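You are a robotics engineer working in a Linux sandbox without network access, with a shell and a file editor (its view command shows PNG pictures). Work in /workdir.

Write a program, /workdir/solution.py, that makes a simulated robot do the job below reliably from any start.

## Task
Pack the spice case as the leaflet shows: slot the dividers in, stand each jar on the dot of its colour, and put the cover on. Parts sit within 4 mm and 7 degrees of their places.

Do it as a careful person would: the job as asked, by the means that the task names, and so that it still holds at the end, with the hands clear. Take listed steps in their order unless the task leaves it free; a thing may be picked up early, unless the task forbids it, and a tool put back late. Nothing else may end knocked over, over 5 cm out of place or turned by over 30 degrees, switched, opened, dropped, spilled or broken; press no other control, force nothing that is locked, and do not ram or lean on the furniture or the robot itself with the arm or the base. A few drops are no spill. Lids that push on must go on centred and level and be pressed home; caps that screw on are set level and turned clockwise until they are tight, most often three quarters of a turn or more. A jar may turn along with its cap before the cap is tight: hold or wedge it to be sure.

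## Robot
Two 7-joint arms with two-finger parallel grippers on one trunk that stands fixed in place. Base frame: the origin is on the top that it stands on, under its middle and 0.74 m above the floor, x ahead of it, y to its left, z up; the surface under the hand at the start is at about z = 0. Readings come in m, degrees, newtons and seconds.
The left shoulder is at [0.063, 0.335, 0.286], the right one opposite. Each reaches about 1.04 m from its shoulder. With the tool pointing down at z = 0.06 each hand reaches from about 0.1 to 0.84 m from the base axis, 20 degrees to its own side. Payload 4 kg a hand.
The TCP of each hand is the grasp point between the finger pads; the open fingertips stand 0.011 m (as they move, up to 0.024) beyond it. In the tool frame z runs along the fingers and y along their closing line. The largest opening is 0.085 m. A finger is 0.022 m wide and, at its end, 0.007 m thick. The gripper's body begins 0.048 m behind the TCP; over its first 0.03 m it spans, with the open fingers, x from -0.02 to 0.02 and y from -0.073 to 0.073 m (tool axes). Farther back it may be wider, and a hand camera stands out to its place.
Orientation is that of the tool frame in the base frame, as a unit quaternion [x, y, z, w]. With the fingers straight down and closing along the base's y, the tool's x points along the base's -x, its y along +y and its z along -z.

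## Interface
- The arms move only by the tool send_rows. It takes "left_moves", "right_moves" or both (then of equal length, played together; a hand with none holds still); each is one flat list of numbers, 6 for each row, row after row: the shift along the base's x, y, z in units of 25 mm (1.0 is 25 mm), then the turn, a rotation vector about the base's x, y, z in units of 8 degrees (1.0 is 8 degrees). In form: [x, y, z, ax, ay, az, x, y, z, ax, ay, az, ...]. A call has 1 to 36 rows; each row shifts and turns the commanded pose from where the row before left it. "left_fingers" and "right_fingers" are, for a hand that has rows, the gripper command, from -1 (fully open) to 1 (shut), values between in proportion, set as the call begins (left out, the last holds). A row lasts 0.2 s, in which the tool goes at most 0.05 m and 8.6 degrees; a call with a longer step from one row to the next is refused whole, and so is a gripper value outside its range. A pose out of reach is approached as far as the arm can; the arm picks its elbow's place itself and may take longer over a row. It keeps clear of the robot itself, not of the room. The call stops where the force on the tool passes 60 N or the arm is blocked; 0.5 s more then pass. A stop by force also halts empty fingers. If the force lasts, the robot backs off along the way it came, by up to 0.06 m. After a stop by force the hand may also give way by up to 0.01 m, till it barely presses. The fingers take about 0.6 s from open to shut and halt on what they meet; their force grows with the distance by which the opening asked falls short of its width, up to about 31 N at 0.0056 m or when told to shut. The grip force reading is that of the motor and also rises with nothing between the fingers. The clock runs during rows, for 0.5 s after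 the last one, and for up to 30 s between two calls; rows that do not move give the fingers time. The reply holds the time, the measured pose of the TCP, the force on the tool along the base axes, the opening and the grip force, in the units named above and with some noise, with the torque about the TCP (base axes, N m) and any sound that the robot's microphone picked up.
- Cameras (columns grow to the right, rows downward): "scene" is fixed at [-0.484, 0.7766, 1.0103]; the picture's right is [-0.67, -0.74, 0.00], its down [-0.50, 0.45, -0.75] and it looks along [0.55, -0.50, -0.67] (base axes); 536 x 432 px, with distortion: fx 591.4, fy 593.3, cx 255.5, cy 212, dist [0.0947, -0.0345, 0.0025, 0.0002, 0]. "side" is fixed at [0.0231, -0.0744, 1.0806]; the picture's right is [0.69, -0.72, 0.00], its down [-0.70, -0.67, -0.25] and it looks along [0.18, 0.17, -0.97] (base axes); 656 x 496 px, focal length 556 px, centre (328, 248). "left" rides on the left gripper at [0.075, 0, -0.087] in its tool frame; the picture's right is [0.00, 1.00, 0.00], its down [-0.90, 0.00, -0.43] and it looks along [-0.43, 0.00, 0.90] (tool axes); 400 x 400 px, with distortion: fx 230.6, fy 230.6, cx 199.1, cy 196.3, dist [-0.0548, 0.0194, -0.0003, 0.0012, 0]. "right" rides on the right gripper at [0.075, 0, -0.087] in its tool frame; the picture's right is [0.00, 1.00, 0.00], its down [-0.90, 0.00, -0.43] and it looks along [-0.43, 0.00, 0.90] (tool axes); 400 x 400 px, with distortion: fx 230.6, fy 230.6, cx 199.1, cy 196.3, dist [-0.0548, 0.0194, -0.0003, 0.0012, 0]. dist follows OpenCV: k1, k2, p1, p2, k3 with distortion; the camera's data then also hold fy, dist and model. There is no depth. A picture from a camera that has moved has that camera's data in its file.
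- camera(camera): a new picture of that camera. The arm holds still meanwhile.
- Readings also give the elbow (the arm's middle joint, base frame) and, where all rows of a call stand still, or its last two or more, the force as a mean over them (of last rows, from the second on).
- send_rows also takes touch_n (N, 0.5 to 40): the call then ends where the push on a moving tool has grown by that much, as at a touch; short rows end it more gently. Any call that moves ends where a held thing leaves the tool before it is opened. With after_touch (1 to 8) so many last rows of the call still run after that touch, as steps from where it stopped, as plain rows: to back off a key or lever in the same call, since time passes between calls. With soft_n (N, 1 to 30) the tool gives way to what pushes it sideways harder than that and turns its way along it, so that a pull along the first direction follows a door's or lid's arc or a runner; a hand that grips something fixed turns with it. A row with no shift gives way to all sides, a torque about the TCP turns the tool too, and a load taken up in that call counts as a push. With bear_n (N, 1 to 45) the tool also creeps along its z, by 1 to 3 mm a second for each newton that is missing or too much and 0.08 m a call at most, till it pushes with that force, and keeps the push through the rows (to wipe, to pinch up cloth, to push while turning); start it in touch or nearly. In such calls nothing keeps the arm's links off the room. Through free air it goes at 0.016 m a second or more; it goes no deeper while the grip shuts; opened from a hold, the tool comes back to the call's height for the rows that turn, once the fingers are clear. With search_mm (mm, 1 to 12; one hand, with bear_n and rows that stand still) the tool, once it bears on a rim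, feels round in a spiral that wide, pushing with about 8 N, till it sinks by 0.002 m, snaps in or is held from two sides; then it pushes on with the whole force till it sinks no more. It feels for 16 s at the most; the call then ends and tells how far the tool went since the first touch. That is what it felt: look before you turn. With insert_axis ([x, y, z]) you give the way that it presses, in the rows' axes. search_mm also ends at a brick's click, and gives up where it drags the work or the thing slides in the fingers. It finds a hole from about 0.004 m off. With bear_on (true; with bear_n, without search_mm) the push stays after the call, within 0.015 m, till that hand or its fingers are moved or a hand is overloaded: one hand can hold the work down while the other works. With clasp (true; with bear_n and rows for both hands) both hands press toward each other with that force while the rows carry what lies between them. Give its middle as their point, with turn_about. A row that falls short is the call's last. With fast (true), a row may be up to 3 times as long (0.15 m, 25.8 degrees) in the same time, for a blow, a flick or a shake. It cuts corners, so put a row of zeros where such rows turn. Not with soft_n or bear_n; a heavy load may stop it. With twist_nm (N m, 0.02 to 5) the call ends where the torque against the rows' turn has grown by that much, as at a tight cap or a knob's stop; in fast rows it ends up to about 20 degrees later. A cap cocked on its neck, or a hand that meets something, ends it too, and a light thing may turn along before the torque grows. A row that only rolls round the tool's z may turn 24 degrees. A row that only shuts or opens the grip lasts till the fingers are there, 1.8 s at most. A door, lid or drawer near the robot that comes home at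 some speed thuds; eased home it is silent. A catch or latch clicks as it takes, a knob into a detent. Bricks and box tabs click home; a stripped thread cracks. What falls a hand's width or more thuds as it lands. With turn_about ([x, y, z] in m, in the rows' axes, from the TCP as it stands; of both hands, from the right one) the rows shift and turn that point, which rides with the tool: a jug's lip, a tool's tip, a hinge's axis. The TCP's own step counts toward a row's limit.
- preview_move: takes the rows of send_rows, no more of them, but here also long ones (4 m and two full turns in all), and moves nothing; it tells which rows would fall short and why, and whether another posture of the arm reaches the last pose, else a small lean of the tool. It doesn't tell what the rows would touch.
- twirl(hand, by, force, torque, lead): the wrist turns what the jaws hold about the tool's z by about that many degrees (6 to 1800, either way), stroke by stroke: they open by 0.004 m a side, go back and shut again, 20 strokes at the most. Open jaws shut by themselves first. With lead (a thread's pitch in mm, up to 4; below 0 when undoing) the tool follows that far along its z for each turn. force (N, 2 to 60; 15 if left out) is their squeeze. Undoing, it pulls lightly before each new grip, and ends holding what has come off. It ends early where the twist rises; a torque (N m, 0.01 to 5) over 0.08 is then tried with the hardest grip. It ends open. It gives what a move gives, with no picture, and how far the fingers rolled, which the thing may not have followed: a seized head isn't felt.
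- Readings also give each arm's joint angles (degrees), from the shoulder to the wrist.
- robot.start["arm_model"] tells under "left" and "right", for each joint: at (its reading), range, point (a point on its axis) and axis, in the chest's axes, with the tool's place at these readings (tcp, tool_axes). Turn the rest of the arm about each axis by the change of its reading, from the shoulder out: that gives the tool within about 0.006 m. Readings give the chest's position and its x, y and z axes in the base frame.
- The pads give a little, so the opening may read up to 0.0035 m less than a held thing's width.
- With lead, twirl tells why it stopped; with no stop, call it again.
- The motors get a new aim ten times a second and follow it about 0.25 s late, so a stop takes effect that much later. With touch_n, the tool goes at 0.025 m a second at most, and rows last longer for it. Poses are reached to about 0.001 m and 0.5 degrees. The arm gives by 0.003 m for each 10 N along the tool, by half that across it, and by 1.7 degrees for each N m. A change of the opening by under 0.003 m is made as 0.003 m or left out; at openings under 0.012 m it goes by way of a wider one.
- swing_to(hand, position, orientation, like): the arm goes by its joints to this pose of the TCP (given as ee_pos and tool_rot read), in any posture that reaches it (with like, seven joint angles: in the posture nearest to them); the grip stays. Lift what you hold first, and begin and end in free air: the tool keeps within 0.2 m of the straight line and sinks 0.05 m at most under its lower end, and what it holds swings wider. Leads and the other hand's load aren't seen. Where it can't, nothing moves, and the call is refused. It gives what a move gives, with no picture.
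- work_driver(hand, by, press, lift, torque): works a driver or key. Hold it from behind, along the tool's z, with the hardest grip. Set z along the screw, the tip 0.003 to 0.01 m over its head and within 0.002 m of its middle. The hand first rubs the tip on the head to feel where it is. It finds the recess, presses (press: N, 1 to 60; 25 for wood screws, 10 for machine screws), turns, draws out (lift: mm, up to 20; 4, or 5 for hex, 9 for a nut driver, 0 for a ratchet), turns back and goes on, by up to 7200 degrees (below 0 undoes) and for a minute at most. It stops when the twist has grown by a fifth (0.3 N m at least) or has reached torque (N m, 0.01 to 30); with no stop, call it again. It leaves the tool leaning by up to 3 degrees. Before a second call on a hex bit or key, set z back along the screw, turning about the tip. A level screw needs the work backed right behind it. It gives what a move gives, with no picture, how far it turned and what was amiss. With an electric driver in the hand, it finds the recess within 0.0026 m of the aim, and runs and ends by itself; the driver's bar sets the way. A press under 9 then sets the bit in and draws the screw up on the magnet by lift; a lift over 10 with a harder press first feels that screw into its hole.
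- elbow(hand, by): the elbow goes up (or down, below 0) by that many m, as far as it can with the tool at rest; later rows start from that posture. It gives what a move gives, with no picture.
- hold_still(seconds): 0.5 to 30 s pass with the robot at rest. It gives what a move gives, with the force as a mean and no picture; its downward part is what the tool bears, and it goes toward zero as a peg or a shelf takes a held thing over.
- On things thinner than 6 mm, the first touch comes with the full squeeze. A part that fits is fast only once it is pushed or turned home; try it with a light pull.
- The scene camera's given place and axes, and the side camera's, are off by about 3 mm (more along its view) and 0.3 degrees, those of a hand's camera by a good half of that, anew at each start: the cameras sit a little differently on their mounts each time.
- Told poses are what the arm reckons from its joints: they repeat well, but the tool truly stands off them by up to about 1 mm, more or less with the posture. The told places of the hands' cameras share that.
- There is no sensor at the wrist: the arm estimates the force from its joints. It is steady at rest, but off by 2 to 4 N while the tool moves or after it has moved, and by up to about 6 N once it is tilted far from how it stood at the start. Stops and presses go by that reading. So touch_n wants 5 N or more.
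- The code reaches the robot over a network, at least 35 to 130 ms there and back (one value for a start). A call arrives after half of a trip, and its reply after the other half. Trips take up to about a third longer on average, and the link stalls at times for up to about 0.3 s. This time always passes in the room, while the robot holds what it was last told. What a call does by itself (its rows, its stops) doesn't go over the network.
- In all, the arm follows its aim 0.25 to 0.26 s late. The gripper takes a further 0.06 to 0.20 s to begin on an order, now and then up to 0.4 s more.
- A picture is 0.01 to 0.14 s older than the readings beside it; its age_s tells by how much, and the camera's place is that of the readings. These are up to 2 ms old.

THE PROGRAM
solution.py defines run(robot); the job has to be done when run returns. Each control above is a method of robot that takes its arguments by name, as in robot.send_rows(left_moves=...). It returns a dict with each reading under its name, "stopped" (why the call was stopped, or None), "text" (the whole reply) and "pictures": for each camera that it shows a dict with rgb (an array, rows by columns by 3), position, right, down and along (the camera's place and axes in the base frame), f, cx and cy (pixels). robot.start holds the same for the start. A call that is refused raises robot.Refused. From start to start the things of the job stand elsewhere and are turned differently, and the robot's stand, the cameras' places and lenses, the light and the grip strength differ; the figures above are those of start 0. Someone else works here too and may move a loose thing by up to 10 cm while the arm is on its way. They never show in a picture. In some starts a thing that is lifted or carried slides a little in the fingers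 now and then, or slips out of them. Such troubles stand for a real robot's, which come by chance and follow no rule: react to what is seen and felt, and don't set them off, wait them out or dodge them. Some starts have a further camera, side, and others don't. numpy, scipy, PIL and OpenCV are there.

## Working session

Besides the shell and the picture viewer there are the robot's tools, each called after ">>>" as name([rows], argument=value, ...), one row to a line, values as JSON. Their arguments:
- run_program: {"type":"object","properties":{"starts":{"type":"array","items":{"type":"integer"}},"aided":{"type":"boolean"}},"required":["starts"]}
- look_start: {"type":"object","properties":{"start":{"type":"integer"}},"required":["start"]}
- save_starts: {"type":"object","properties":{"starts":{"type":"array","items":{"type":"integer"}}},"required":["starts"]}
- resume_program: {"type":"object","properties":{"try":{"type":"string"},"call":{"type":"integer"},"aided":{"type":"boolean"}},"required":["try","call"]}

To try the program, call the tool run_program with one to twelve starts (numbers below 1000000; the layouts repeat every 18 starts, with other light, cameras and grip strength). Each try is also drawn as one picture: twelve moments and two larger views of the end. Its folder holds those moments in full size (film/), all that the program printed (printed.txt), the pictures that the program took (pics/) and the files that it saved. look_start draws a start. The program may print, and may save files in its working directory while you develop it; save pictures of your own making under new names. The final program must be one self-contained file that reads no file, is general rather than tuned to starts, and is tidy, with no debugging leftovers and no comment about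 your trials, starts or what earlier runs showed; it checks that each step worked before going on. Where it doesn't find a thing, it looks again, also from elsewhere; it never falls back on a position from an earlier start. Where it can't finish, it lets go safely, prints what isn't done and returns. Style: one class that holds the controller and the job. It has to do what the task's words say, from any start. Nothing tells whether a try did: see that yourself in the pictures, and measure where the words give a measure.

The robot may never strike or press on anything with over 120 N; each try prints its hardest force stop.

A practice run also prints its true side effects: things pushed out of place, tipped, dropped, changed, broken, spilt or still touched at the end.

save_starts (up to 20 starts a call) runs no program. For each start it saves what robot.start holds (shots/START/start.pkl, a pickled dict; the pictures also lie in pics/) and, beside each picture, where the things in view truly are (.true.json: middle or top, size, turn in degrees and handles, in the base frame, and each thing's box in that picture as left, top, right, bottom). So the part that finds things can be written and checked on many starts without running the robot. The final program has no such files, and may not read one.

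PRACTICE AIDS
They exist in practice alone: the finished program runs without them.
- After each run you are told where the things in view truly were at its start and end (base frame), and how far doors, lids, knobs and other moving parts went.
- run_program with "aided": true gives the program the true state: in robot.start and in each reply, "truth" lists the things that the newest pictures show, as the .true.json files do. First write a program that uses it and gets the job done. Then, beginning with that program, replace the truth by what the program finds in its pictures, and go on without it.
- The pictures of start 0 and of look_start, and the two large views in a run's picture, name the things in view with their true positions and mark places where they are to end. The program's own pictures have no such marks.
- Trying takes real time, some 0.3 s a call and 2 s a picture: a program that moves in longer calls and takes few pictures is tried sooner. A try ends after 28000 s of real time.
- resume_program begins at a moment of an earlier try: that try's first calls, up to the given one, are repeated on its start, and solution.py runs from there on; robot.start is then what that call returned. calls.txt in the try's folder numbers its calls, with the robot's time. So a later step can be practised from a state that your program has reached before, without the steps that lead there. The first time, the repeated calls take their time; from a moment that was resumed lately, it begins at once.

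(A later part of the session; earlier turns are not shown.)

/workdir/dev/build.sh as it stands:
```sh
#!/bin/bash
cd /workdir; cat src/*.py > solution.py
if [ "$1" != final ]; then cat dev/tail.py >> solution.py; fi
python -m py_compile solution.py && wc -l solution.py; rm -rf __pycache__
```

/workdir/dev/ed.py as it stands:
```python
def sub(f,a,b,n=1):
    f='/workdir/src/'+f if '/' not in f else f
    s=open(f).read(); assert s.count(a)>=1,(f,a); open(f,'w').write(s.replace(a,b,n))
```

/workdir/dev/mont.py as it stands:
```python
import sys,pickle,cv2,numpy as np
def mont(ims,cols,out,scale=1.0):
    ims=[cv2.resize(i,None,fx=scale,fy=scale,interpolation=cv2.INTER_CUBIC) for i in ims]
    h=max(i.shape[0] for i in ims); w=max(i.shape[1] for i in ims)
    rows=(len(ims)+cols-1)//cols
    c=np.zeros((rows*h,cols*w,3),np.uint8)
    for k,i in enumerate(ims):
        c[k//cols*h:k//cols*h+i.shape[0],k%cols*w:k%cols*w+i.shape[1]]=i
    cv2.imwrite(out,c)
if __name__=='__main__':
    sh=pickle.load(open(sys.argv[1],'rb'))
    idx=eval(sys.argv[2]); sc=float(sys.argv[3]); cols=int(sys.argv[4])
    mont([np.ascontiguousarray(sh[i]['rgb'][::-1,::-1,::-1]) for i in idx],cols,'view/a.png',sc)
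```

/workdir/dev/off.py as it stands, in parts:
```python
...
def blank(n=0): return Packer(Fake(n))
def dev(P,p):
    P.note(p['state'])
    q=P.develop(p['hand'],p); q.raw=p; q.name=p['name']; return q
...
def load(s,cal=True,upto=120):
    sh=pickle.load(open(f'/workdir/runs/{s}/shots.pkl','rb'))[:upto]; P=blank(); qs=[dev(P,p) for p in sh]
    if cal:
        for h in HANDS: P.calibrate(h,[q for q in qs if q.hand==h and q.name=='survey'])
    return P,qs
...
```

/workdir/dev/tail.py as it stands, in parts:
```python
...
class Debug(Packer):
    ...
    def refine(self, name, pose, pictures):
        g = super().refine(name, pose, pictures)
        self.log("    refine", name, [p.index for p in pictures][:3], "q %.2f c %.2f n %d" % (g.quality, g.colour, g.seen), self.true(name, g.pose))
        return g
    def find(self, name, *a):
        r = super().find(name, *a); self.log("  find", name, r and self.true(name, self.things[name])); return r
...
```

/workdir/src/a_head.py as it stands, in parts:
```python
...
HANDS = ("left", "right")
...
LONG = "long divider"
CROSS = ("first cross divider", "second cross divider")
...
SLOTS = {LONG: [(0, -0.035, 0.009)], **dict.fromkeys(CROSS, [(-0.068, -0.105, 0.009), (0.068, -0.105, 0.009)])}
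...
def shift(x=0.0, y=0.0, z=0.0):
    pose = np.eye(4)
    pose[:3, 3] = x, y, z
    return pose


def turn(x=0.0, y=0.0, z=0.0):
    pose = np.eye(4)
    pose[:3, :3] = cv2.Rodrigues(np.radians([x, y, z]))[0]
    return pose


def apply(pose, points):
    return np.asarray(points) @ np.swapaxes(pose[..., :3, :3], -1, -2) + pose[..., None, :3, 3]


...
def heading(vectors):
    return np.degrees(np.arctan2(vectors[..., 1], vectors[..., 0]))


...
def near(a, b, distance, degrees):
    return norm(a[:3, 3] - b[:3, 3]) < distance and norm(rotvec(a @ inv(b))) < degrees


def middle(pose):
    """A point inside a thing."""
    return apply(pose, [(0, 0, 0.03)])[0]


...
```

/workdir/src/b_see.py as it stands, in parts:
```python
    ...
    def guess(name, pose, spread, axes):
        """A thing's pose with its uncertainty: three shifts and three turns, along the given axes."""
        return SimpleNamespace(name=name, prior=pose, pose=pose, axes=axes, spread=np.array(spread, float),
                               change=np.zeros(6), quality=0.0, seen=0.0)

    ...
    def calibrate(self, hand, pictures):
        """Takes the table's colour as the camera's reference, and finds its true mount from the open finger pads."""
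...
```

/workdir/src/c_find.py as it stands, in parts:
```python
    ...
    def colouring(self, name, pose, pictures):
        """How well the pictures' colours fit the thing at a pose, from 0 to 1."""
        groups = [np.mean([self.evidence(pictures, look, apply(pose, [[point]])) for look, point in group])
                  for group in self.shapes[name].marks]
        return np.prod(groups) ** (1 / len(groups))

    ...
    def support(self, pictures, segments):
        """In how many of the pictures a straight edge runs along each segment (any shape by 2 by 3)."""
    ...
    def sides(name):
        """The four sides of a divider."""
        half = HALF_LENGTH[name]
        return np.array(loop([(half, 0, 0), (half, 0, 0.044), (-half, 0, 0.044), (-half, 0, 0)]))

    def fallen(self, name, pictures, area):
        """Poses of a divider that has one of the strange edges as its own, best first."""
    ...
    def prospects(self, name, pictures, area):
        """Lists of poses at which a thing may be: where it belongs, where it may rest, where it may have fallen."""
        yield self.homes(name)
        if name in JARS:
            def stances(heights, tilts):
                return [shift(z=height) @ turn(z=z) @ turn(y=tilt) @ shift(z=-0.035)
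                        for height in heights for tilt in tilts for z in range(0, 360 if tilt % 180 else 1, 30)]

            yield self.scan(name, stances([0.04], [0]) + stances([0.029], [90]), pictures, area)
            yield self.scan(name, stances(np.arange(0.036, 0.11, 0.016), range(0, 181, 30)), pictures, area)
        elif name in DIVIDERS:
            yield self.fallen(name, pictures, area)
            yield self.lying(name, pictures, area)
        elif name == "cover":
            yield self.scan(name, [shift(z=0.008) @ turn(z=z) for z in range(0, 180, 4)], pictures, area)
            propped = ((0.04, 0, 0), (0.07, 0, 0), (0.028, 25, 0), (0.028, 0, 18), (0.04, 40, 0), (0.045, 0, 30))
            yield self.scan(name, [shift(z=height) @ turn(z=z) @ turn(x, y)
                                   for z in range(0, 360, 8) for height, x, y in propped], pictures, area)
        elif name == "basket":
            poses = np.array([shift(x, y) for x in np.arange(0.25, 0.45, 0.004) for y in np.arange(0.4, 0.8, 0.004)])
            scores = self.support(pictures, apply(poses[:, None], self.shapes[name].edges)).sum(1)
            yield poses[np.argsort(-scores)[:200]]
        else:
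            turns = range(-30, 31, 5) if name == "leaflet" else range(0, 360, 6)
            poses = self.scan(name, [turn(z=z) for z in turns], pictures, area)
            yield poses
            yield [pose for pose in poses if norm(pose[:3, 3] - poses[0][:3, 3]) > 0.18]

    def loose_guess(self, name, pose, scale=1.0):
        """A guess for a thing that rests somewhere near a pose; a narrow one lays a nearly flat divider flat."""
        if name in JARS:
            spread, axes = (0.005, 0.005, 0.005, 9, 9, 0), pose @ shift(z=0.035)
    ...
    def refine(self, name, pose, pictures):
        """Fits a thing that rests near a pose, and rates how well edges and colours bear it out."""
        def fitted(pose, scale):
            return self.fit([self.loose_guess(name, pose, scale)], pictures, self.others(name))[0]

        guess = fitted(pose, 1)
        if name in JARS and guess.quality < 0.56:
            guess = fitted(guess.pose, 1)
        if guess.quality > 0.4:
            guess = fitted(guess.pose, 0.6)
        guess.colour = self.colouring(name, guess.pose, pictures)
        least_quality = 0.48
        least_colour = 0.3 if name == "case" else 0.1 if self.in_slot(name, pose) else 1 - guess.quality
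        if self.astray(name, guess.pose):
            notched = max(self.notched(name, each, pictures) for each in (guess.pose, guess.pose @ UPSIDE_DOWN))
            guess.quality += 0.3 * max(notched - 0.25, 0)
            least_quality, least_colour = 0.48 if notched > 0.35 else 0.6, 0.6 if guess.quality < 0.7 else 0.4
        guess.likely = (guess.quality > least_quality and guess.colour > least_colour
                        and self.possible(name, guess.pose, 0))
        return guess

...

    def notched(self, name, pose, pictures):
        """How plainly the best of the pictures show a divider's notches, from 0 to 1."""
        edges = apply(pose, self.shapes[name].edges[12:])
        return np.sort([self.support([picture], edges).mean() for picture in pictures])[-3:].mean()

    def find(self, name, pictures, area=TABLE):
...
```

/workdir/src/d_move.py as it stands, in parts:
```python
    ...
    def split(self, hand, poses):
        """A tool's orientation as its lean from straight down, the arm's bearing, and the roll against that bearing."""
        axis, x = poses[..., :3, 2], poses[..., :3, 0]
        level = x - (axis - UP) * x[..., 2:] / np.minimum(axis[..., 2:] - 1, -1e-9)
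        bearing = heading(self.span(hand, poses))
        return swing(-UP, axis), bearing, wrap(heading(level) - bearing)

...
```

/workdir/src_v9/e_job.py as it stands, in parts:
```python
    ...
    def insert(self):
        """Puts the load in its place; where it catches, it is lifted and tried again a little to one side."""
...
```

```bash
cd /workdir; awk '$1>=55 && $1<=150' runs/040_start6053/log.txt | cut -c1-200 | grep -E "find|SEARCH|REVIEW|PLAN|take|rack" | grep -v "refine rack.* q 0\.[0-3]" | head -40; cat dev/t56.py; cat dev/off.py
```

```text
 55  121   find long divider (0.368 0.188 0.050 t98 y-117) err [  55.9 -227.3   19.5] tilt 0 yaw -27.2
 55  121 NO PLAN long divider 2
 56  121 PLAN long divider left cost 3.28 lean 40/40 roll -67/-67 w 0.044 goal False 5.4s
 61  137   take False width 0.0852 [39.5, 29.7, -24.3, 113.5, 45.0, 73.4, 26.8]
 61  137 REVIEW long divider [0.36 0.19 0.05]
108  208     refine rack [23, 24, 25] q 0.54 c 0.58 n 727 (0.389 0.415 0.012 t0 y90) err [41.6 -0.4 -1. ] tilt 0 yaw -0.4
108  208     refine rack [23, 24, 25] q 0.54 c 0.58 n 727 (0.389 0.415 0.012 t0 y90) err [41.6 -0.4 -1. ] tilt 0 yaw -0.4
108  208     refine rack [23, 24, 25] q 0.49 c 0.50 n 605 (0.451 0.414 0.012 t0 y90) err [104.5  -0.8  -0.7] tilt 0 yaw -0.5
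108  208     refine rack [23, 24, 25] q 0.58 c 0.51 n 1122 (0.346 0.415 0.012 t0 y-90) err [-0.9 -0.1 -1.1] tilt 0 yaw -0.4
108  208   find rack (0.346 0.415 0.012 t0 y-90) err [-0.9 -0.1 -1.1] tilt 0 yaw -0.4
108  208   find first cross divider (0.242 0.484 0.031 t1 y-90) err [-0.3 -0.2 -0.5] tilt 0 yaw -0.3
108  208   find second cross divider (0.240 0.347 0.030 t0 y-90) err [-0.6 -0.7 -0.8] tilt 0 yaw -0.3
108  208   find long divider (0.311 0.415 0.030 t1 y-90) err [-1.  -0.3 -0.7] tilt 0 yaw -0.4
109  208 PLAN long divider left cost 2.10 lean 6/6 roll 65/-7 w 0.003 goal [0.36 0.12 0.  ] 13.2s
120  246   take True width 0.0028 [-18.4, 26.9, 7.9, 134.8, -19.0, 24.4, -46.3]
from off import *
import re
k,n=map(int,sys.argv[1:3]); seen=set(); runs=[]
for d in sorted(glob.glob('/workdir/runs/0[123]*'),reverse=True):
    s=d.split('start')[-1]
    if s in seen or not os.path.exists(d+'/shots.pkl') or int(os.path.basename(d)[:3]) in (28,29,30,31): continue
    seen.add(s); runs.append(os.path.basename(d))
for run in runs[k::n]:
    sh=pickle.load(open(f'/workdir/runs/{run}/shots.pkl','rb')); sh=[p for p in sh[:10] if p['name']=='survey']
    if len(sh)<8 or sh[0]['state']['clock']>100: continue
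    P=blank(); qs=[dev(P,p) for p in sh]
    for h in HANDS: P.calibrate(h,[q for q in qs if q.hand==h])
    tr={}
    for p in sh:
        for t in p['truth'] or []: tr.setdefault(t['name'],[]).append(t)
    cnt=Counter(); rf=P.refine
    def refine(name,*a): cnt[name]+=1; g=rf(name,*a); best[name]=max(best.get(name,(0,0)),(round(float(g.quality),2),round(float(g.colour),2))) if g.likely else best.get(name,(0,0)); return g
    best={}; P.refine=refine
    for name in [x for x in THINGS if x not in DIVIDERS]+[LONG,*CROSS]: P.find(name,qs)
    out=[]
    for name in THINGS:
        key={"case":"spice case","cover":"spice case cover","rack":"divider board","basket":"clothes basket","tray":"jar board"}.get(name,"cross divider" if name in CROSS else name+" jar" if name in JARS else name)
        if name not in P.things: out.append(name+' MISSING'); continue
        if key not in tr: continue
        h={"case":.025,"cover":.0375,"rack":.0125,"basket":.045,"tray":.0045}.get(name,.035 if name in JARS else .022)
        e=min(norm(apply(P.things[name],[(0,0,h)])[0]-t['centre']) for t in tr[key])
        if e>0.009 or name in DIVIDERS and not P.in_slot(name,P.things[name]): out.append('%s off %.0f'%(name,e*1000))
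    print(run,'rack',cnt['rack'],best.get('rack'),'tray',cnt['tray'],best.get('tray'),out,flush=True)
import pickle,cv2,numpy as np,sys,glob,time,os
sys.path.insert(0,'/workdir/dev')
np.set_printoptions(precision=2,suppress=True,linewidth=200)
src=''.join(open(f).read() for f in sorted(glob.glob('/workdir/src/*.py')))
exec(compile(src,'core','exec'))
from mont import mont
class Fake:
    Refused=ValueError
    def __init__(s,n=0): s.start=pickle.load(open(f'/workdir/shots/{n}/start.pkl','rb'))
def blank(n=0): return Packer(Fake(n))
def dev(P,p):
    P.note(p['state'])
    q=P.develop(p['hand'],p); q.raw=p; q.name=p['name']; return q
def truth(p):
    out={};tilt={};k=0
    for t in p['truth'] or []:
        n=t['name']; c=np.array(t['centre'])
        if n=='spice case': key,h='case',.025
        elif n=='spice case cover': key,h='cover',.0375
        elif n=='long divider': key,h=n,.022
        elif n=='cross divider': key,h=CROSS[k],.022; k+=1
        elif 'leaflet' in n: out['leaflet']=shift(c[0]-0.0965,c[1],0); tilt['leaflet']=0; continue
        elif n.endswith(' jar'): key,h=n[:-4],.035
        else: continue
        out[key]=shift(*c)@turn(z=t['yaw'])@shift(z=-h); tilt[key]=t['tilt']
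    return out,tilt
def undist(p):
    K=np.array([[p['f'],0,p['cx']-.5],[0,p['f'],p['cy']-.5],[0,0,1]])
    return cv2.undistort(np.ascontiguousarray(p['rgb'][:,:,::-1]),K,np.array(p['dist']))
def draw(P,q,poses,scale=2,crop=None,gamma=0.8,others=None):
    im=cv2.resize((255*(undist(q.raw)/255.)**gamma).astype(np.uint8),None,fx=scale,fy=scale,interpolation=cv2.INTER_CUBIC)
    for n,T in poses.items():
        pts,_=P.outline(n,T,q,{k:v for k,v in {**(others or {}),**poses}.items() if k!=n})
        if len(pts)==0: continue
        for u in P.project(q,pts)[0]:
            cv2.circle(im,tuple(np.round(((u+.5)*scale-.5)*16).astype(int)),16,(255,255,0) if n!='case' else (0,255,0),-1,cv2.LINE_AA,4)
    if crop is not None:
        c=P.project(q,np.array([crop[0]]))[0][0]; r=crop[1]
        c=np.clip(c,r,400-r); a=np.round((c-r)*scale).astype(int); im=im[a[1]:a[1]+int(2*r*scale),a[0]:a[0]+int(2*r*scale)]
    return np.ascontiguousarray(im[::-1,::-1])
RUNS=['006_start0','007_start19','007_start20','007_start22','007_start24','007_start27','007_start28']
def load(s,cal=True,upto=120):
    sh=pickle.load(open(f'/workdir/runs/{s}/shots.pkl','rb'))[:upto]; P=blank(); qs=[dev(P,p) for p in sh]
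    if cal:
        for h in HANDS: P.calibrate(h,[q for q in qs if q.hand==h and q.name=='survey'])
    return P,qs
def restore(P,q):
    r=q.raw; P.things=dict(r['things']); P.packed=dict(r['packed']); P.cells=dict(r['cells']); P.load=r['load'] and SimpleNamespace(**r['load']); P.shapes['case']=P.case_shape(); P.note(r['state'])
```

```bash
cd /workdir; cat > dev/t57.py <<'E'
from off import *
k,n=map(int,sys.argv[1:3]); seen=set(); runs=[]
for d in sorted(glob.glob('/workdir/runs/0[1234]*'),reverse=True):
    s=d.split('start')[-1]
    if s in seen or not os.path.exists(d+'/shots.pkl') or int(os.path.basename(d)[:3]) in (28,29,30,31): continue
    seen.add(s); runs.append(os.path.basename(d))
res={}
for run in runs[k::n]:
    sh=pickle.load(open(f'/workdir/runs/{run}/shots.pkl','rb')); sh=[p for p in sh[:10] if p['name']=='survey']
    if len(sh)<8 or sh[0]['state']['clock']>100: continue
    P=blank(); qs=[dev(P,p) for p in sh]
    for h in HANDS: P.calibrate(h,[q for q in qs if q.hand==h])
    tr=[t for p in sh for t in p['truth'] or [] if t['name']=='divider board']
    if not tr: continue
    T=shift(*tr[0]['centre'][:2])@turn(z=tr[0]['yaw'])
    for name in ("leaflet","case","cover"): P.find(name,qs)
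    out=[]
    for label,pose in [('true',T)]+[('%d %.2f %.2f'%(z,dx,dy),T@shift(dx,dy)@turn(z=z)) for z,dx,dy in ((180,0,0.042),(180,0,0),(90,0,0),(-90,0,0),(180,0,0.105),(0,0,0.07),(0,0,-0.07))]:
        g=P.refine('rack',pose,qs)
        tops=np.array([apply(g.pose@shift(*s),P.sides(nm)[1]) for nm in (LONG,CROSS[0]) for s in SLOTS[nm]])
        sup=P.support(qs,tops)
        out.append((label,g.quality,g.colour,g.seen,g.likely,sup))
    res[run]=out
    print(run,' | '.join('%s q%.2f c%.2f n%d s%s'%(l,q,c,s,np.round(sup,1)) for l,q,c,s,lk,sup in out if lk or l=='true'),flush=True)
pickle.dump(res,open(f'/tmp/t57_{k}.pkl','wb'))
E
cd dev; export OMP_NUM_THREADS=1; (timeout 560 python t57.py 0 2 > /tmp/a0.txt 2>&1 &) ; timeout 560 python t57.py 1 2 > /tmp/a1.txt 2>&1; sleep 15; cat /tmp/a0.txt /tmp/a1.txt | cut -c1-200
```

```text
040_start6053 true q0.56 c0.51 n750 s[3.1 2.9 4.2] | 180 0.00 0.04 q0.52 c0.59 n469 s[0.5 0.3 0.3]
040_start6039 true q0.55 c0.70 n764 s[3.2 3.1 3.8]
040_start6023 true q0.56 c0.61 n755 s[2.9 3.4 3.5]
033_start57 true q0.65 c0.72 n796 s[3.2 3.  4.1]
033_start155 true q0.63 c0.66 n747 s[3.7 3.3 4. ]
032_start215 true q0.70 c0.70 n847 s[2.9 3.5 3.4] | 180 0.00 0.04 q0.58 c0.56 n561 s[0.4 0.4 0.6]
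032_start207 true q0.62 c0.65 n756 s[3.1 3.  3.9]
032_start198 true q0.60 c0.74 n771 s[3.1 3.8 3.2]
027_start193 true q0.62 c0.71 n770 s[3.6 3.8 3.8] | 180 0.00 0.04 q0.55 c0.54 n459 s[1.3 0.7 0.9]
027_start186 true q0.62 c0.80 n834 s[2.9 3.5 3.5]
027_start181 true q0.65 c0.74 n828 s[3.2 3.3 4.1]
023_start167 true q0.62 c0.71 n737 s[3.  2.8 4.2] | 180 0.00 0.10 q0.49 c0.51 n432 s[1.1 0.2 0.3]
023_start158 true q0.63 c0.70 n803 s[2.9 3.6 4.1] | 180 0.00 0.04 q0.56 c0.49 n562 s[0.1 0.5 0. ]
022_start151 true q0.58 c0.77 n842 s[2.9 3.6 3.2]
022_start148 true q0.68 c0.78 n820 s[3.2 3.3 4. ]
020_start139 true q0.59 c0.66 n608 s[2.5 2.8 3. ] | 180 0.00 0.04 q0.55 c0.52 n360 s[0.2 0.1 0.2]
020_start127 true q0.64 c0.61 n769 s[2.8 2.4 3.9]
019_start137 true q0.57 c0.67 n577 s[2.4 2.4 3.5]
019_start131 true q0.63 c0.66 n566 s[2.3 2.1 3.5] | 180 0.00 0.04 q0.60 c0.50 n323 s[0.4 0.3 0.3]
019_start123 true q0.63 c0.68 n760 s[2.7 3.  4.2]
018_start120 true q0.62 c0.75 n801 s[2.5 3.2 3.9]
018_start116 true q0.65 c0.82 n903 s[4.1 3.4 4. ] | 180 0.00 0.10 q0.51 c0.51 n507 s[0.  0.1 1. ]
018_start113 true q0.52 c0.60 n601 s[2.1 2.  3.3]
017_start97 true q0.62 c0.81 n791 s[3.  3.2 4.1]
017_start86 true q0.59 c0.76 n886 s[3.8 3.8 4.2]
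016_start92 true q0.65 c0.74 n833 s[3.5 3.7 4.3]
016_start87 true q0.61 c0.83 n872 s[3.6 3.4 4.4]
012_start83 true q0.61 c0.71 n585 s[2.3 2.3 3.7]
011_start63 true q0.66 c0.74 n890 s[4.5 4.1 4.2]
011_start56 true q0.65 c0.73 n838 s[3.2 3.5 4.3]
011_start52 true q0.64 c0.74 n862 s[3.5 3.7 4.3] | 180 0.00 0.10 q0.52 c0.50 n470 s[0.3 0.1 0.4]
040_start6049 true q0.64 c0.63 n828 s[3.  3.1 4.1]
040_start6024 true q0.57 c0.73 n838 s[2.6 4.  3.6]
040_start5406 true q0.63 c0.58 n837 s[2.6 3.7 3.6]
033_start205 true q0.62 c0.76 n838 s[3.  4.1 3.5]
033_start101 true q0.56 c0.65 n758 s[3.3 3.3 3.8]
032_start210 true q0.64 c0.77 n839 s[3.1 4.2 3.7] | 180 0.00 0.10 q0.52 c0.50 n452 s[0.  0.1 1.8]
032_start201 true q0.61 c0.63 n797 s[3.2 3.2 4. ]
027_start196 true q0.66 c0.75 n805 s[3.1 3.5 3.8] | 180 0.00 0.10 q0.49 c0.53 n491 s[0.3 0.  0.2]
027_start190 true q0.63 c0.65 n833 s[2.8 4.3 3.6]
027_start184 true q0.64 c0.72 n814 s[3.  3.4 4.1]
023_start169 true q0.64 c0.79 n842 s[3.  3.8 3.4]
023_start162 true q0.63 c0.78 n787 s[3.2 3.9 3.8]
022_start152 true q0.62 c0.75 n825 s[3.3 3.2 4.1]
022_start149 true q0.61 c0.60 n744 s[2.9 2.9 4.2]
022_start144 true q0.67 c0.80 n775 s[3.5 3.4 3.5]
020_start142 true q0.71 c0.75 n741 s[3.1 2.9 3.7] | 180 0.00 0.10 q0.56 c0.51 n416 s[0.2 0.  0.1]
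020_start130 true q0.63 c0.75 n770 s[3.2 3.2 4.1]
020_start125 true q0.64 c0.62 n756 s[2.1 3.1 3.5] | 180 0.00 0.04 q0.58 c0.57 n465 s[0.  0.7 0.6] | 180 0.00 0.10 q0.51 c0.51 n421 s[1.1 0.1 0. ]
019_start135 true q0.65 c0.73 n740 s[3.1 2.9 3.8]
019_start129 true q0.65 c0.78 n760 s[3.2 3.  3.9]
018_start122 true q0.64 c0.80 n912 s[4.2 3.9 4.1]
018_start119 true q0.60 c0.70 n588 s[2.3 2.3 3.7]
018_start115 true q0.59 c0.80 n797 s[2.9 3.1 3.9]
017_start98 true q0.67 c0.82 n904 s[4.2 3.8 4.1] | 180 0.00 0.10 q0.50 c0.50 n508 s[0.  0.1 1. ]
017_start95 true q0.62 c0.62 n594 s[2.  1.8 3.5] | 180 0.00 0.04 q0.57 c0.51 n351 s[0.2 0.2 0.2]
017_start80 true q0.68 c0.82 n905 s[4.2 3.3 3.9] | 180 0.00 0.10 q0.50 c0.51 n510 s[0. 0. 1.]
016_start89 true q0.65 c0.70 n843 s[2.9 3.4 4.3] | 180 0.00 0.04 q0.60 c0.60 n521 s[0.  1.  0.5] | 180 0.00 0.10 q0.54 c0.54 n455 s[1.3 0.2 0. ]
016_start77 true q0.64 c0.65 n583 s[2.1 1.9 3.5] | 180 0.00 0.04 q0.60 c0.50 n353 s[0.3 0.3 0.2]
012_start84 true q0.63 c0.81 n810 s[2.7 3.2 4.2] | 180 0.00 0.10 q0.53 c0.48 n413 s[0.  0.1 0.9]
012_start79 true q0.60 c0.81 n779 s[3.  3.2 3.9]
011_start58 true q0.62 c0.76 n911 s[3.9 3.9 4.1]
011_start55 true q0.63 c0.78 n906 s[4.1 3.6 4.1]
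011_start46 true q0.64 c0.73 n803 s[2.7 3.1 4.2] | 180 0.00 0.04 q0.58 c0.60 n542 s[0.2 0.7 0.5] | 180 0.00 0.10 q0.52 c0.53 n439 s[1.1 0.  0. ]
```

```bash
cd /workdir; cp -r src src_v10; cat > /tmp/e.py <<'E'
import sys; sys.path.insert(0,'/workdir/dev')
from ed import sub
f='/workdir/src/c_find.py'
sub(f,'''            yield [pose for pose in poses if norm(pose[:3, 3] - poses[0][:3, 3]) > 0.18]
''','''            yield [pose for pose in poses if norm(pose[:3, 3] - poses[0][:3, 3]) > 0.18]
            if name == "rack":
                yield [shift(*middle(pose)[:2]) @ turn(z=heading(pose[:3, 0]) + z) @ shift(y=-SLOTS[LONG][0][1])
                       for pose in self.fallen(LONG, pictures, area) if abs(pose[2, 2]) > 0.95 for z in (0, 180)]
''')
sub(f,'''        guess.colour = self.colouring(name, guess.pose, pictures)
        least_quality = 0.48
''','''        guess.colour = self.colouring(name, guess.pose, pictures)
        if name == "rack":
            tops = [apply(shift(*slot), self.sides(each)[1]) for each in (LONG, CROSS[0]) for slot in SLOTS[each]]
            guess.colour = (guess.colour + self.plainness(apply(guess.pose, tops), pictures)) / 2
        least_quality = 0.48
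''')
sub(f,'''    def notched(self, name, pose, pictures):
        """How plainly the best of the pictures show a divider's notches, from 0 to 1."""
        edges = apply(pose, self.shapes[name].edges[12:])
        return np.sort([self.support([picture], edges).mean() for picture in pictures])[-3:].mean()
''','''    def plainness(self, edges, pictures):
        """How plainly the best of the pictures show some edges, from 0 to 1."""
        return np.sort([self.support([picture], edges).mean() for picture in pictures])[-3:].mean()

    def notched(self, name, pose, pictures):
        return self.plainness(apply(pose, self.shapes[name].edges[12:]), pictures)
''')
E
python /tmp/e.py; cat > dev/t58.py <<'E'
from off import *
k,n=map(int,sys.argv[1:3]); seen=set(); runs=[]
for d in sorted(glob.glob('/workdir/runs/0[1234]*'),reverse=True):
    s=d.split('start')[-1]
    if s in seen or not os.path.exists(d+'/shots.pkl') or int(os.path.basename(d)[:3]) in (28,29,30,31): continue
    seen.add(s); runs.append(os.path.basename(d))
for run in runs[k::n]:
    sh=pickle.load(open(f'/workdir/runs/{run}/shots.pkl','rb')); sh=[p for p in sh[:10] if p['name']=='survey']
    if len(sh)<8 or sh[0]['state']['clock']>100: continue
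    P=blank(); qs=[dev(P,p) for p in sh]
    for h in HANDS: P.calibrate(h,[q for q in qs if q.hand==h])
    tr=[t for p in sh for t in p['truth'] or [] if t['name']=='divider board']
    if not tr: continue
    T=shift(*tr[0]['centre'][:2])@turn(z=tr[0]['yaw'])
    for name in ("leaflet","case","cover"): P.find(name,qs)
    pr=P.prospects; sc=P.scan; P.scan=lambda *a: []
    gs=[]; rf=P.refine
    def refine(*a): g=rf(*a); gs.append(g); return g
    P.refine=refine; t=time.time()
    ok=P.find('rack',qs)
    print(run, ok and near(P.things['rack'],T,0.004,2), len(gs), '%.0fs'%(time.time()-t), ['%s q%.2f c%.2f'%('T' if near(g.pose,T,0.004,2) else 'F',g.quality,g.colour) for g in gs if g.likely or g.quality>0.52][:5],flush=True)
E
cd dev; export OMP_NUM_THREADS=1; (timeout 570 python t58.py 0 2 > /tmp/a0.txt 2>&1 &) ; timeout 560 python t58.py 1 2 > /tmp/a1.txt 2>&1; sleep 10; cat /tmp/a0.txt /tmp/a1.txt | cut -c1-170
```

```text
040_start6053 True 15 14s ['T q0.56 c0.64']
040_start6039 True 15 13s ['T q0.55 c0.73']
040_start6023 True 16 14s ['T q0.56 c0.68']
033_start57 True 3 10s ['T q0.65 c0.76']
033_start155 True 3 9s ['T q0.63 c0.74']
032_start215 True 3 9s ['T q0.70 c0.78']
032_start207 True 3 10s ['T q0.62 c0.73']
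032_start198 True 3 9s ['T q0.59 c0.78']
027_start193 True 3 9s ['T q0.63 c0.78']
027_start186 True 3 9s ['T q0.62 c0.81']
027_start181 True 3 10s ['T q0.65 c0.79']
023_start167 True 3 9s ['T q0.62 c0.75']
023_start158 True 3 10s ['T q0.63 c0.76']
022_start151 True 3 10s ['T q0.59 c0.79']
022_start148 True 3 10s ['T q0.68 c0.80']
020_start139 True 3 8s ['T q0.59 c0.74']
020_start127 True 3 9s ['T q0.64 c0.68']
019_start137 True 12 10s ['T q0.57 c0.73']
019_start131 True 7 9s ['T q0.63 c0.71']
019_start123 True 4 10s ['T q0.63 c0.76']
018_start120 True 10 10s ['T q0.62 c0.78']
018_start116 True 3 9s ['T q0.64 c0.81']
018_start113 False 14 9s []
017_start97 True 3 8s ['T q0.62 c0.82']
017_start86 True 3 8s ['T q0.59 c0.79']
016_start92 True 3 7s ['T q0.65 c0.81']
016_start87 True 3 8s ['T q0.61 c0.83']
012_start83 False 16 10s []
011_start63 True 3 8s ['T q0.66 c0.81']
011_start56 True 3 8s ['T q0.65 c0.78']
011_start52 True 3 8s ['T q0.64 c0.79']
040_start6049 True 3 10s ['T q0.64 c0.70']
040_start6024 True 16 13s ['T q0.56 c0.79']
040_start5406 True 4 11s ['T q0.63 c0.70']
033_start205 True 3 10s ['T q0.62 c0.79']
033_start101 True 16 12s ['T q0.56 c0.71']
032_start210 True 3 9s ['T q0.64 c0.82']
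032_start201 True 6 10s ['T q0.61 c0.71']
027_start196 True 3 9s ['T q0.66 c0.78']
027_start190 True 7 10s ['T q0.63 c0.74']
027_start184 True 3 10s ['T q0.64 c0.76']
023_start169 True 3 10s ['T q0.64 c0.81']
023_start162 True 3 10s ['T q0.63 c0.81']
022_start152 True 4 10s ['T q0.62 c0.78']
022_start149 True 9 11s ['T q0.61 c0.69']
022_start144 True 3 10s ['T q0.66 c0.81']
020_start142 True 5 9s ['T q0.71 c0.80']
020_start130 True 3 9s ['T q0.63 c0.78']
020_start125 True 7 10s ['T q0.64 c0.73']
019_start135 True 3 9s ['T q0.65 c0.77']
019_start129 True 6 10s ['T q0.65 c0.80']
018_start122 True 3 8s ['T q0.64 c0.83']
018_start119 False 16 11s []
018_start115 True 3 7s ['T q0.59 c0.81']
017_start98 True 3 8s ['T q0.67 c0.83']
017_start95 False 16 10s []
017_start80 True 3 8s ['T q0.68 c0.80']
016_start89 True 7 9s ['T q0.65 c0.78']
016_start77 False 12 9s []
012_start84 True 6 9s ['T q0.63 c0.83']
012_start79 True 3 7s ['T q0.60 c0.83']
011_start58 True 3 7s ['T q0.62 c0.81']
```

```bash
cd /workdir/dev; sed -i "s#runs/0\[123\]\*#runs/0[12345]*#" t56.py; export OMP_NUM_THREADS=1; (timeout 1500 python t56.py 0 2 > /tmp/a0.txt 2>&1 &) ; timeout 1500 python t56.py 1 2 > /tmp/a1.txt 2>&1; sleep 20; cat /tmp/a0.txt /tmp/a1.txt | cut -c1-170
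```

```text
Still running in the background as job /tmp/bash_jobs.1000/7f904e7c1c5e (pid 27670).
```

```bash
cat /tmp/a0.txt /tmp/a1.txt | cut -c1-150 | awk '{print}' | grep -v "\[\]$" ; cat /tmp/a0.txt /tmp/a1.txt | wc -l; grep 040_ /tmp/a0.txt /tmp/a1.txt
```

```text
040_start6039 rack 47 (0.55, 0.73) tray 3 (0.84, 0.91) ['pepper MISSING']
027_start193 rack 3 (0.62, 0.78) tray 3 (0.81, 0.95) ['pepper off 19']
020_start139 rack 3 (0.59, 0.73) tray 3 (0.81, 0.95) ['basket MISSING']
019_start137 rack 16 (0.57, 0.73) tray 3 (0.72, 0.91) ['basket MISSING']
019_start131 rack 3 (0.63, 0.71) tray 3 (0.89, 0.91) ['basket MISSING']
018_start113 rack 46 (0.52, 0.67) tray 3 (0.82, 0.89) ['basket MISSING']
012_start83 rack 3 (0.61, 0.76) tray 3 (0.75, 0.87) ['basket MISSING']
020_start125 rack 3 (0.64, 0.72) tray 3 (0.65, 0.83) ['basket MISSING']
018_start119 rack 3 (0.61, 0.75) tray 3 (0.73, 0.87) ['basket MISSING']
017_start95 rack 8 (0.62, 0.67) tray 3 (0.81, 0.89) ['basket MISSING', 'pepper off 14']
016_start77 rack 3 (0.64, 0.7) tray 3 (0.85, 0.73) ['basket MISSING']
64
/tmp/a0.txt:040_start6053 rack 47 (0.56, 0.64) tray 3 (0.81, 0.87) []
/tmp/a0.txt:040_start6039 rack 47 (0.55, 0.73) tray 3 (0.84, 0.91) ['pepper MISSING']
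/tmp/a0.txt:040_start6023 rack 32 (0.56, 0.68) tray 3 (0.71, 0.88) []
/tmp/a1.txt:040_start6049 rack 19 (0.64, 0.7) tray 3 (0.82, 0.9) []
/tmp/a1.txt:040_start6024 rack 16 (0.57, 0.78) tray 3 (0.81, 0.94) []
/tmp/a1.txt:040_start5406 rack 3 (0.63, 0.7) tray 3 (0.78, 0.85) []
```

```bash
cd /workdir; dev/build.sh; awk 'length>120' src/*.py
```

```text
1996 solution.py
```

>>> run_program(starts=[6001,6009,6047,6052,6008,6040], aided=true)

```text
start 6001: the program ran to its end; ended at 747 s after 466 calls; force stops 0; side effects: none; picture: runs/041_start6001/film.png
truly, at the start (base frame, m): spice case middle [0.371, 0.054, 0.025], turned 86.0 degrees; long divider middle [0.305, 0.315, 0.031], turned -95.0 degrees; cross divider middle [0.242, 0.389, 0.031], turned -95.0 degrees; cross divider middle [0.229, 0.254, 0.031], turned -95.0 degrees; turmeric jar middle [0.417, -0.157, 0.044], turned 91.0 degrees; paprika jar middle [0.196, -0.04, 0.035], turned 170.0 degrees; mint jar middle [0.253, -0.226, 0.044], turned -22.0 degrees; salt jar middle [0.557, -0.443, 0.035], turned 73.0 degrees; pepper jar middle [0.188, -0.304, 0.04], turned 107.0 degrees; sumac jar middle [0.258, -0.475, 0.035], turned 77.0 degrees; spice case cover middle [0.453, 0.328, 0.047], turned 170.0 degrees; spice case leaflet middle [0.605, 0.02, 0.133], turned -90.0 degrees; jar board middle [0.345, -0.27, 0.005], turned -90.0 degrees; divider board middle [0.34, 0.312, 0.013], turned -95.0 degrees
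truly, at the end (base frame, m): spice case middle [0.374, 0.053, 0.025], turned 86.0 degrees; long divider middle [0.374, 0.052, 0.026], turned -94.0 degrees; cross divider middle [0.373, 0.024, 0.026], turned 176.0 degrees; cross divider middle [0.377, 0.081, 0.026], turned -3.0 degrees; turmeric jar middle [0.342, -0.002, 0.039], turned 87.0 degrees; paprika jar middle [0.344, 0.054, 0.039], turned 167.0 degrees; mint jar middle [0.348, 0.112, 0.039], turned 20.0 degrees; salt jar middle [0.398, -0.006, 0.039], turned 129.0 degrees; pepper jar middle [0.401, 0.05, 0.039], turned 101.0 degrees; sumac jar middle [0.406, 0.108, 0.039], turned -167.0 degrees; spice case cover middle [0.374, 0.052, 0.065], turned 86.0 degrees; divider board middle [0.339, 0.312, 0.013], turned -95.0 degrees; jar board middle [0.345, -0.27, 0.005], turned -90.0 degrees; teal t-shirt middle [0.363, 0.604, 0.04], its own corners (two of the hem, then the upper outer ends) [[0.424, 0.63, 0.005], [0.373, 0.583, 0.005], [0.257, 0.616, 0.005], [0.339, 0.644, 0.005]], the middle of its top edge [0.348, 0.623, 0.083], 17% lying open; clothes basket middle [0.345, 0.592, 0.045], turned -90.0 degrees
The case is packed.

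start 6009: the program ran to its end; ended at 1159 s after 682 calls; force stops 0; side effects: none; picture: runs/041_start6009/film.png
truly, at the start (base frame, m): spice case middle [0.309, -0.037, 0.025], turned 90.0 degrees; long divider middle [0.312, 0.25, 0.031], turned -91.0 degrees; cross divider middle [0.243, 0.318, 0.031], turned -91.0 degrees; cross divider middle [0.242, 0.182, 0.031], turned -91.0 degrees; turmeric jar middle [0.333, -0.408, 0.044], turned 147.0 degrees; paprika jar middle [0.194, -0.422, 0.044], turned -153.0 degrees; mint jar middle [0.492, -0.379, 0.04], turned -143.0 degrees; salt jar middle [0.423, -0.458, 0.044], turned 12.0 degrees; pepper jar middle [0.209, -0.204, 0.044], turned -63.0 degrees; sumac jar middle [0.214, -0.291, 0.044], turned 90.0 degrees; spice case cover middle [0.469, 0.292, 0.047], turned -164.0 degrees; spice case leaflet middle [0.605, -0.03, 0.133], turned -90.0 degrees; jar board middle [0.333, -0.326, 0.005], turned -91.0 degrees; divider board middle [0.347, 0.249, 0.013], turned -91.0 degrees
truly, at the end (base frame, m): spice case middle [0.31, -0.037, 0.025], turned 89.0 degrees; long divider middle [0.31, -0.036, 0.026], turned -91.0 degrees; cross divider middle [0.31, -0.007, 0.026], turned 180.0 degrees; cross divider middle [0.31, -0.065, 0.026], turned 179.0 degrees; turmeric jar middle [0.281, -0.094, 0.039], turned -141.0 degrees; paprika jar middle [0.281, -0.036, 0.039], turned -93.0 degrees; mint jar middle [0.282, 0.02, 0.039], turned -85.0 degrees; salt jar middle [0.338, -0.094, 0.039], turned 130.0 degrees; pepper jar middle [0.338, -0.038, 0.039], turned -64.0 degrees; sumac jar middle [0.338, 0.02, 0.039], turned 119.0 degrees; spice case cover middle [0.31, -0.037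, 0.065], turned 90.0 degrees; jar board middle [0.333, -0.326, 0.005], turned -91.0 degrees; divider board middle [0.347, 0.249, 0.013], turned -90.0 degrees; teal t-shirt middle [0.364, 0.554, 0.04], its own corners (two of the hem, then the upper outer ends) [[0.424, 0.58, 0.005], [0.373, 0.533, 0.005], [0.257, 0.566, 0.005], [0.339, 0.594, 0.005]], the middle of its top edge [0.348, 0.573, 0.083], 17% lying open; clothes basket middle [0.345, 0.542, 0.045], turned -90.0 degrees
The case is packed.

start 6047: the program ran to its end; ended at 757 s after 487 calls; force stops 0; side effects: none; picture: runs/041_start6047/film.png
truly, at the start (base frame, m): spice case middle [0.306, -0.009, 0.025], turned -95.0 degrees; long divider middle [0.307, 0.312, 0.031], turned -88.0 degrees; cross divider middle [0.235, 0.378, 0.031], turned -88.0 degrees; cross divider middle [0.239, 0.242, 0.031], turned -88.0 degrees; turmeric jar middle [0.187, -0.135, 0.04], turned -87.0 degrees; paprika jar middle [0.405, -0.28, 0.044], turned 30.0 degrees; mint jar middle [0.153, -0.334, 0.041], turned 122.0 degrees; salt jar middle [0.345, -0.419, 0.044], turned 35.0 degrees; pepper jar middle [0.286, -0.182, 0.044], turned 74.0 degrees; sumac jar middle [0.357, -0.158, 0.044], turned -84.0 degrees; spice case cover middle [0.408, 0.342, 0.047], turned -89.0 degrees; spice case leaflet middle [0.604, 0.044, 0.133], turned -89.0 degrees; jar board middle [0.308, -0.291, 0.005], turned -91.0 degrees; divider board middle [0.342, 0.313, 0.013], turned -88.0 degrees
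truly, at the end (base frame, m): spice case middle [0.306, -0.009, 0.025], turned -95.0 degrees; long divider middle [0.306, -0.01, 0.026], turned -95.0 degrees; cross divider middle [0.308, 0.018, 0.026], turned 175.0 degrees; cross divider middle [0.303, -0.038, 0.026], turned 175.0 degrees; turmeric jar middle [0.339, 0.045, 0.039], turned -107.0 degrees; paprika jar middle [0.333, -0.012, 0.039], turned 71.0 degrees; mint jar middle [0.329, -0.07, 0.039], turned 61.0 degrees; salt jar middle [0.284, 0.049, 0.039], turned 106.0 degrees; pepper jar middle [0.277, -0.006, 0.039], turned 70.0 degrees; sumac jar middle [0.273, -0.064, 0.039], turned -89.0 degrees; spice case cover middle [0.305, -0.009, 0.065], turned -95.0 degrees; divider board middle [0.342, 0.313, 0.013], turned -88.0 degrees; jar board middle [0.308, -0.291, 0.005], turned -91.0 degrees; teal t-shirt middle [0.364, 0.604, 0.04], its own corners (two of the hem, then the upper outer ends) [[0.424, 0.63, 0.005], [0.373, 0.583, 0.005], [0.257, 0.616, 0.005], [0.339, 0.644, 0.005]], the middle of its top edge [0.348, 0.623, 0.083], 17% lying open; clothes basket middle [0.345, 0.592, 0.045], turned -90.0 degrees
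The case is packed.

start 6052: the program ran to its end; ended at 627 s after 402 calls; force stops 0; side effects: none; picture: runs/041_start6052/film.png
truly, at the start (base frame, m): spice case middle [0.36, -0.099, 0.025], turned -95.0 degrees; long divider middle [0.308, 0.217, 0.031], turned -87.0 degrees; cross divider middle [0.235, 0.282, 0.031], turned -87.0 degrees; cross divider middle [0.241, 0.146, 0.031], turned -87.0 degrees; turmeric jar middle [0.298, -0.483, 0.044], turned 24.0 degrees; paprika jar middle [0.196, -0.401, 0.044], turned -11.0 degrees; mint jar middle [0.438, -0.564, 0.039], turned -135.0 degrees; salt jar middle [0.118, -0.176, 0.035], turned 131.0 degrees; pepper jar middle [0.342, -0.304, 0.044], turned 176.0 degrees; sumac jar middle [0.583, -0.376, 0.035], turned 48.0 degrees; spice case cover middle [0.487, 0.264, 0.046], turned 4.0 degrees; spice case leaflet middle [0.605, -0.08, 0.133], turned -90.0 degrees; jar board middle [0.332, -0.389, 0.005], turned -97.0 degrees; divider board middle [0.343, 0.219, 0.013], turned -87.0 degrees
truly, at the end (base frame, m): spice case middle [0.362, -0.098, 0.025], turned -95.0 degrees; long divider middle [0.363, -0.097, 0.026], turned -95.0 degrees; cross divider middle [0.365, -0.069, 0.026], turned 175.0 degrees; cross divider middle [0.36, -0.126, 0.026], turned 175.0 degrees; turmeric jar middle [0.395, -0.043, 0.039], turned 94.0 degrees; paprika jar middle [0.39, -0.099, 0.039], turned 30.0 degrees; mint jar middle [0.386, -0.158, 0.039], turned -64.0 degrees; salt jar middle [0.338, -0.04, 0.039], turned 111.0 degrees; pepper jar middle [0.334, -0.095, 0.039], turned -144.0 degrees; sumac jar middle [0.329, -0.152, 0.039], turned 102.0 degrees; spice case cover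 middle [0.363, -0.098, 0.065], turned -94.0 degrees; teal t-shirt middle [0.363, 0.504, 0.04], its own corners (two of the hem, then the upper outer ends) [[0.424, 0.53, 0.005], [0.373, 0.483, 0.005], [0.257, 0.516, 0.005], [0.339, 0.544, 0.005]], the middle of its top edge [0.348, 0.523, 0.083], 17% lying open; jar board middle [0.332, -0.389, 0.005], turned -97.0 degrees; clothes basket middle [0.345, 0.492, 0.045], turned -90.0 degrees; divider board middle [0.342, 0.219, 0.013], turned -87.0 degrees; spice case leaflet middle [0.605, -0.08, 0.133], turned -90.0 degrees
The case is packed.

start 6008: the program ran to its end; ended at 631 s after 411 calls; force stops 0; side effects: none; picture: runs/041_start6008/film.png
truly, at the start (base frame, m): spice case middle [0.364, -0.051, 0.025], turned -172.0 degrees; long divider middle [0.301, 0.223, 0.031], turned -89.0 degrees; cross divider middle [0.23, 0.289, 0.031], turned -89.0 degrees; cross divider middle [0.233, 0.153, 0.031], turned -89.0 degrees; turmeric jar middle [0.272, -0.191, 0.035], turned -174.0 degrees; paprika jar middle [0.289, -0.533, 0.044], turned -40.0 degrees; mint jar middle [0.246, -0.365, 0.044], turned 86.0 degrees; salt jar middle [0.412, -0.515, 0.044], turned 67.0 degrees; pepper jar middle [0.363, -0.293, 0.044], turned -144.0 degrees; sumac jar middle [0.205, -0.534, 0.044], turned 173.0 degrees; spice case cover middle [0.487, 0.267, 0.046], turned -16.0 degrees; spice case leaflet middle [0.604, -0.081, 0.133], turned -90.0 degrees; jar board middle [0.337, -0.407, 0.005], turned -91.0 degrees; divider board middle [0.336, 0.224, 0.013], turned -89.0 degrees
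truly, at the end (base frame, m): spice case middle [0.364, -0.051, 0.025], turned -172.0 degrees; long divider middle [0.365, -0.051, 0.026], turned -172.0 degrees; cross divider middle [0.393, -0.047, 0.026], turned -82.0 degrees; cross divider middle [0.336, -0.055, 0.026], turned -82.0 degrees; turmeric jar middle [0.424, -0.072, 0.039], turned 179.0 degrees; paprika jar middle [0.368, -0.08, 0.039], turned 43.0 degrees; mint jar middle [0.311, -0.087, 0.039], turned 139.0 degrees; salt jar middle [0.416, -0.015, 0.039], turned 135.0 degrees; pepper jar middle [0.36, -0.022, 0.039], turned -106.0 degrees; sumac jar middle [0.304, -0.031, 0.039], turned -88.0 degrees; spice case cover middle [0.365, -0.051, 0.065], turned 8.0 degrees; teal t-shirt middle [0.363, 0.504, 0.04], its own corners (two of the hem, then the upper outer ends) [[0.424, 0.53, 0.005], [0.373, 0.483, 0.005], [0.257, 0.516, 0.005], [0.339, 0.544, 0.005]], the middle of its top edge [0.348, 0.523, 0.083], 17% lying open; jar board middle [0.337, -0.407, 0.005], turned -91.0 degrees; clothes basket middle [0.345, 0.492, 0.045], turned -90.0 degrees; divider board middle [0.335, 0.224, 0.013], turned -89.0 degrees; spice case leaflet middle [0.604, -0.081, 0.133], turned -90.0 degrees
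The case is packed.

start 6040: the program ran to its end; ended at 609 s after 381 calls; force stops 0; side effects: none; picture: runs/041_start6040/film.png
truly, at the start (base frame, m): spice case middle [0.297, -0.005, 0.025], turned 165.0 degrees; long divider middle [0.308, 0.311, 0.031], turned -94.0 degrees; cross divider middle [0.243, 0.384, 0.031], turned -94.0 degrees; cross divider middle [0.233, 0.248, 0.031], turned -94.0 degrees; turmeric jar middle [0.375, -0.437, 0.035], turned -77.0 degrees; paprika jar middle [0.239, -0.453, 0.035], turned -48.0 degrees; mint jar middle [0.444, 0.091, 0.035], turned -2.0 degrees; salt jar middle [0.124, -0.053, 0.035], turned -47.0 degrees; pepper jar middle [0.091, 0.094, 0.035], turned 156.0 degrees; sumac jar middle [0.258, -0.195, 0.044], turned 151.0 degrees; spice case cover middle [0.411, 0.303, 0.047], turned -94.0 degrees; spice case leaflet middle [0.605, 0.02, 0.133], turned -90.0 degrees; divider board middle [0.343, 0.308, 0.013], turned -94.0 degrees; jar board middle [0.329, -0.26, 0.005], turned -90.0 degrees; teal t-shirt middle [0.364, 0.604, 0.04], its own corners (two of the hem, then the upper outer ends) [[0.424, 0.63, 0.005], [0.373, 0.583, 0.005], [0.257, 0.616, 0.005], [0.339, 0.644, 0.005]], the middle of its top edge [0.348, 0.623, 0.083], 17% lying open; clothes basket middle [0.345, 0.592, 0.045], turned -90.0 degrees
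truly, at the end (base frame, m): spice case middle [0.297, -0.005, 0.025], turned 165.0 degrees; long divider middle [0.297, -0.006, 0.026], turned 165.0 degrees; cross divider middle [0.325, -0.013, 0.026], turned -105.0 degrees; cross divider middle [0.27, 0.002, 0.026], turned -106.0 degrees; turmeric jar middle [0.346, -0.048, 0.039], turned -18.0 degrees; paprika jar middle [0.29, -0.033, 0.039], turned -3.0 degrees; mint jar middle [0.235, -0.018, 0.039], turned -31.0 degrees; salt jar middle [0.359, 0.008, 0.039], turned -62.0 degrees; pepper jar middle [0.305, 0.022, 0.039], turned -174.0 degrees; sumac jar middle [0.251, 0.038, 0.039], turned -180.0 degrees; spice case cover middle [0.297, -0.006, 0.065], turned 165.0 degrees; divider board middle [0.342, 0.308, 0.013], turned -94.0 degrees; jar board middle [0.329, -0.26, 0.005], turned -90.0 degrees; teal t-shirt middle [0.364, 0.604, 0.04], its own corners (two of the hem, then the upper outer ends) [[0.424, 0.63, 0.005], [0.373, 0.583, 0.005], [0.257, 0.616, 0.005], [0.339, 0.644, 0.005]], the middle of its top edge [0.348, 0.623, 0.083], 17% lying open; clothes basket middle [0.345, 0.592, 0.045], turned -90.0 degrees
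The case is packed.
```

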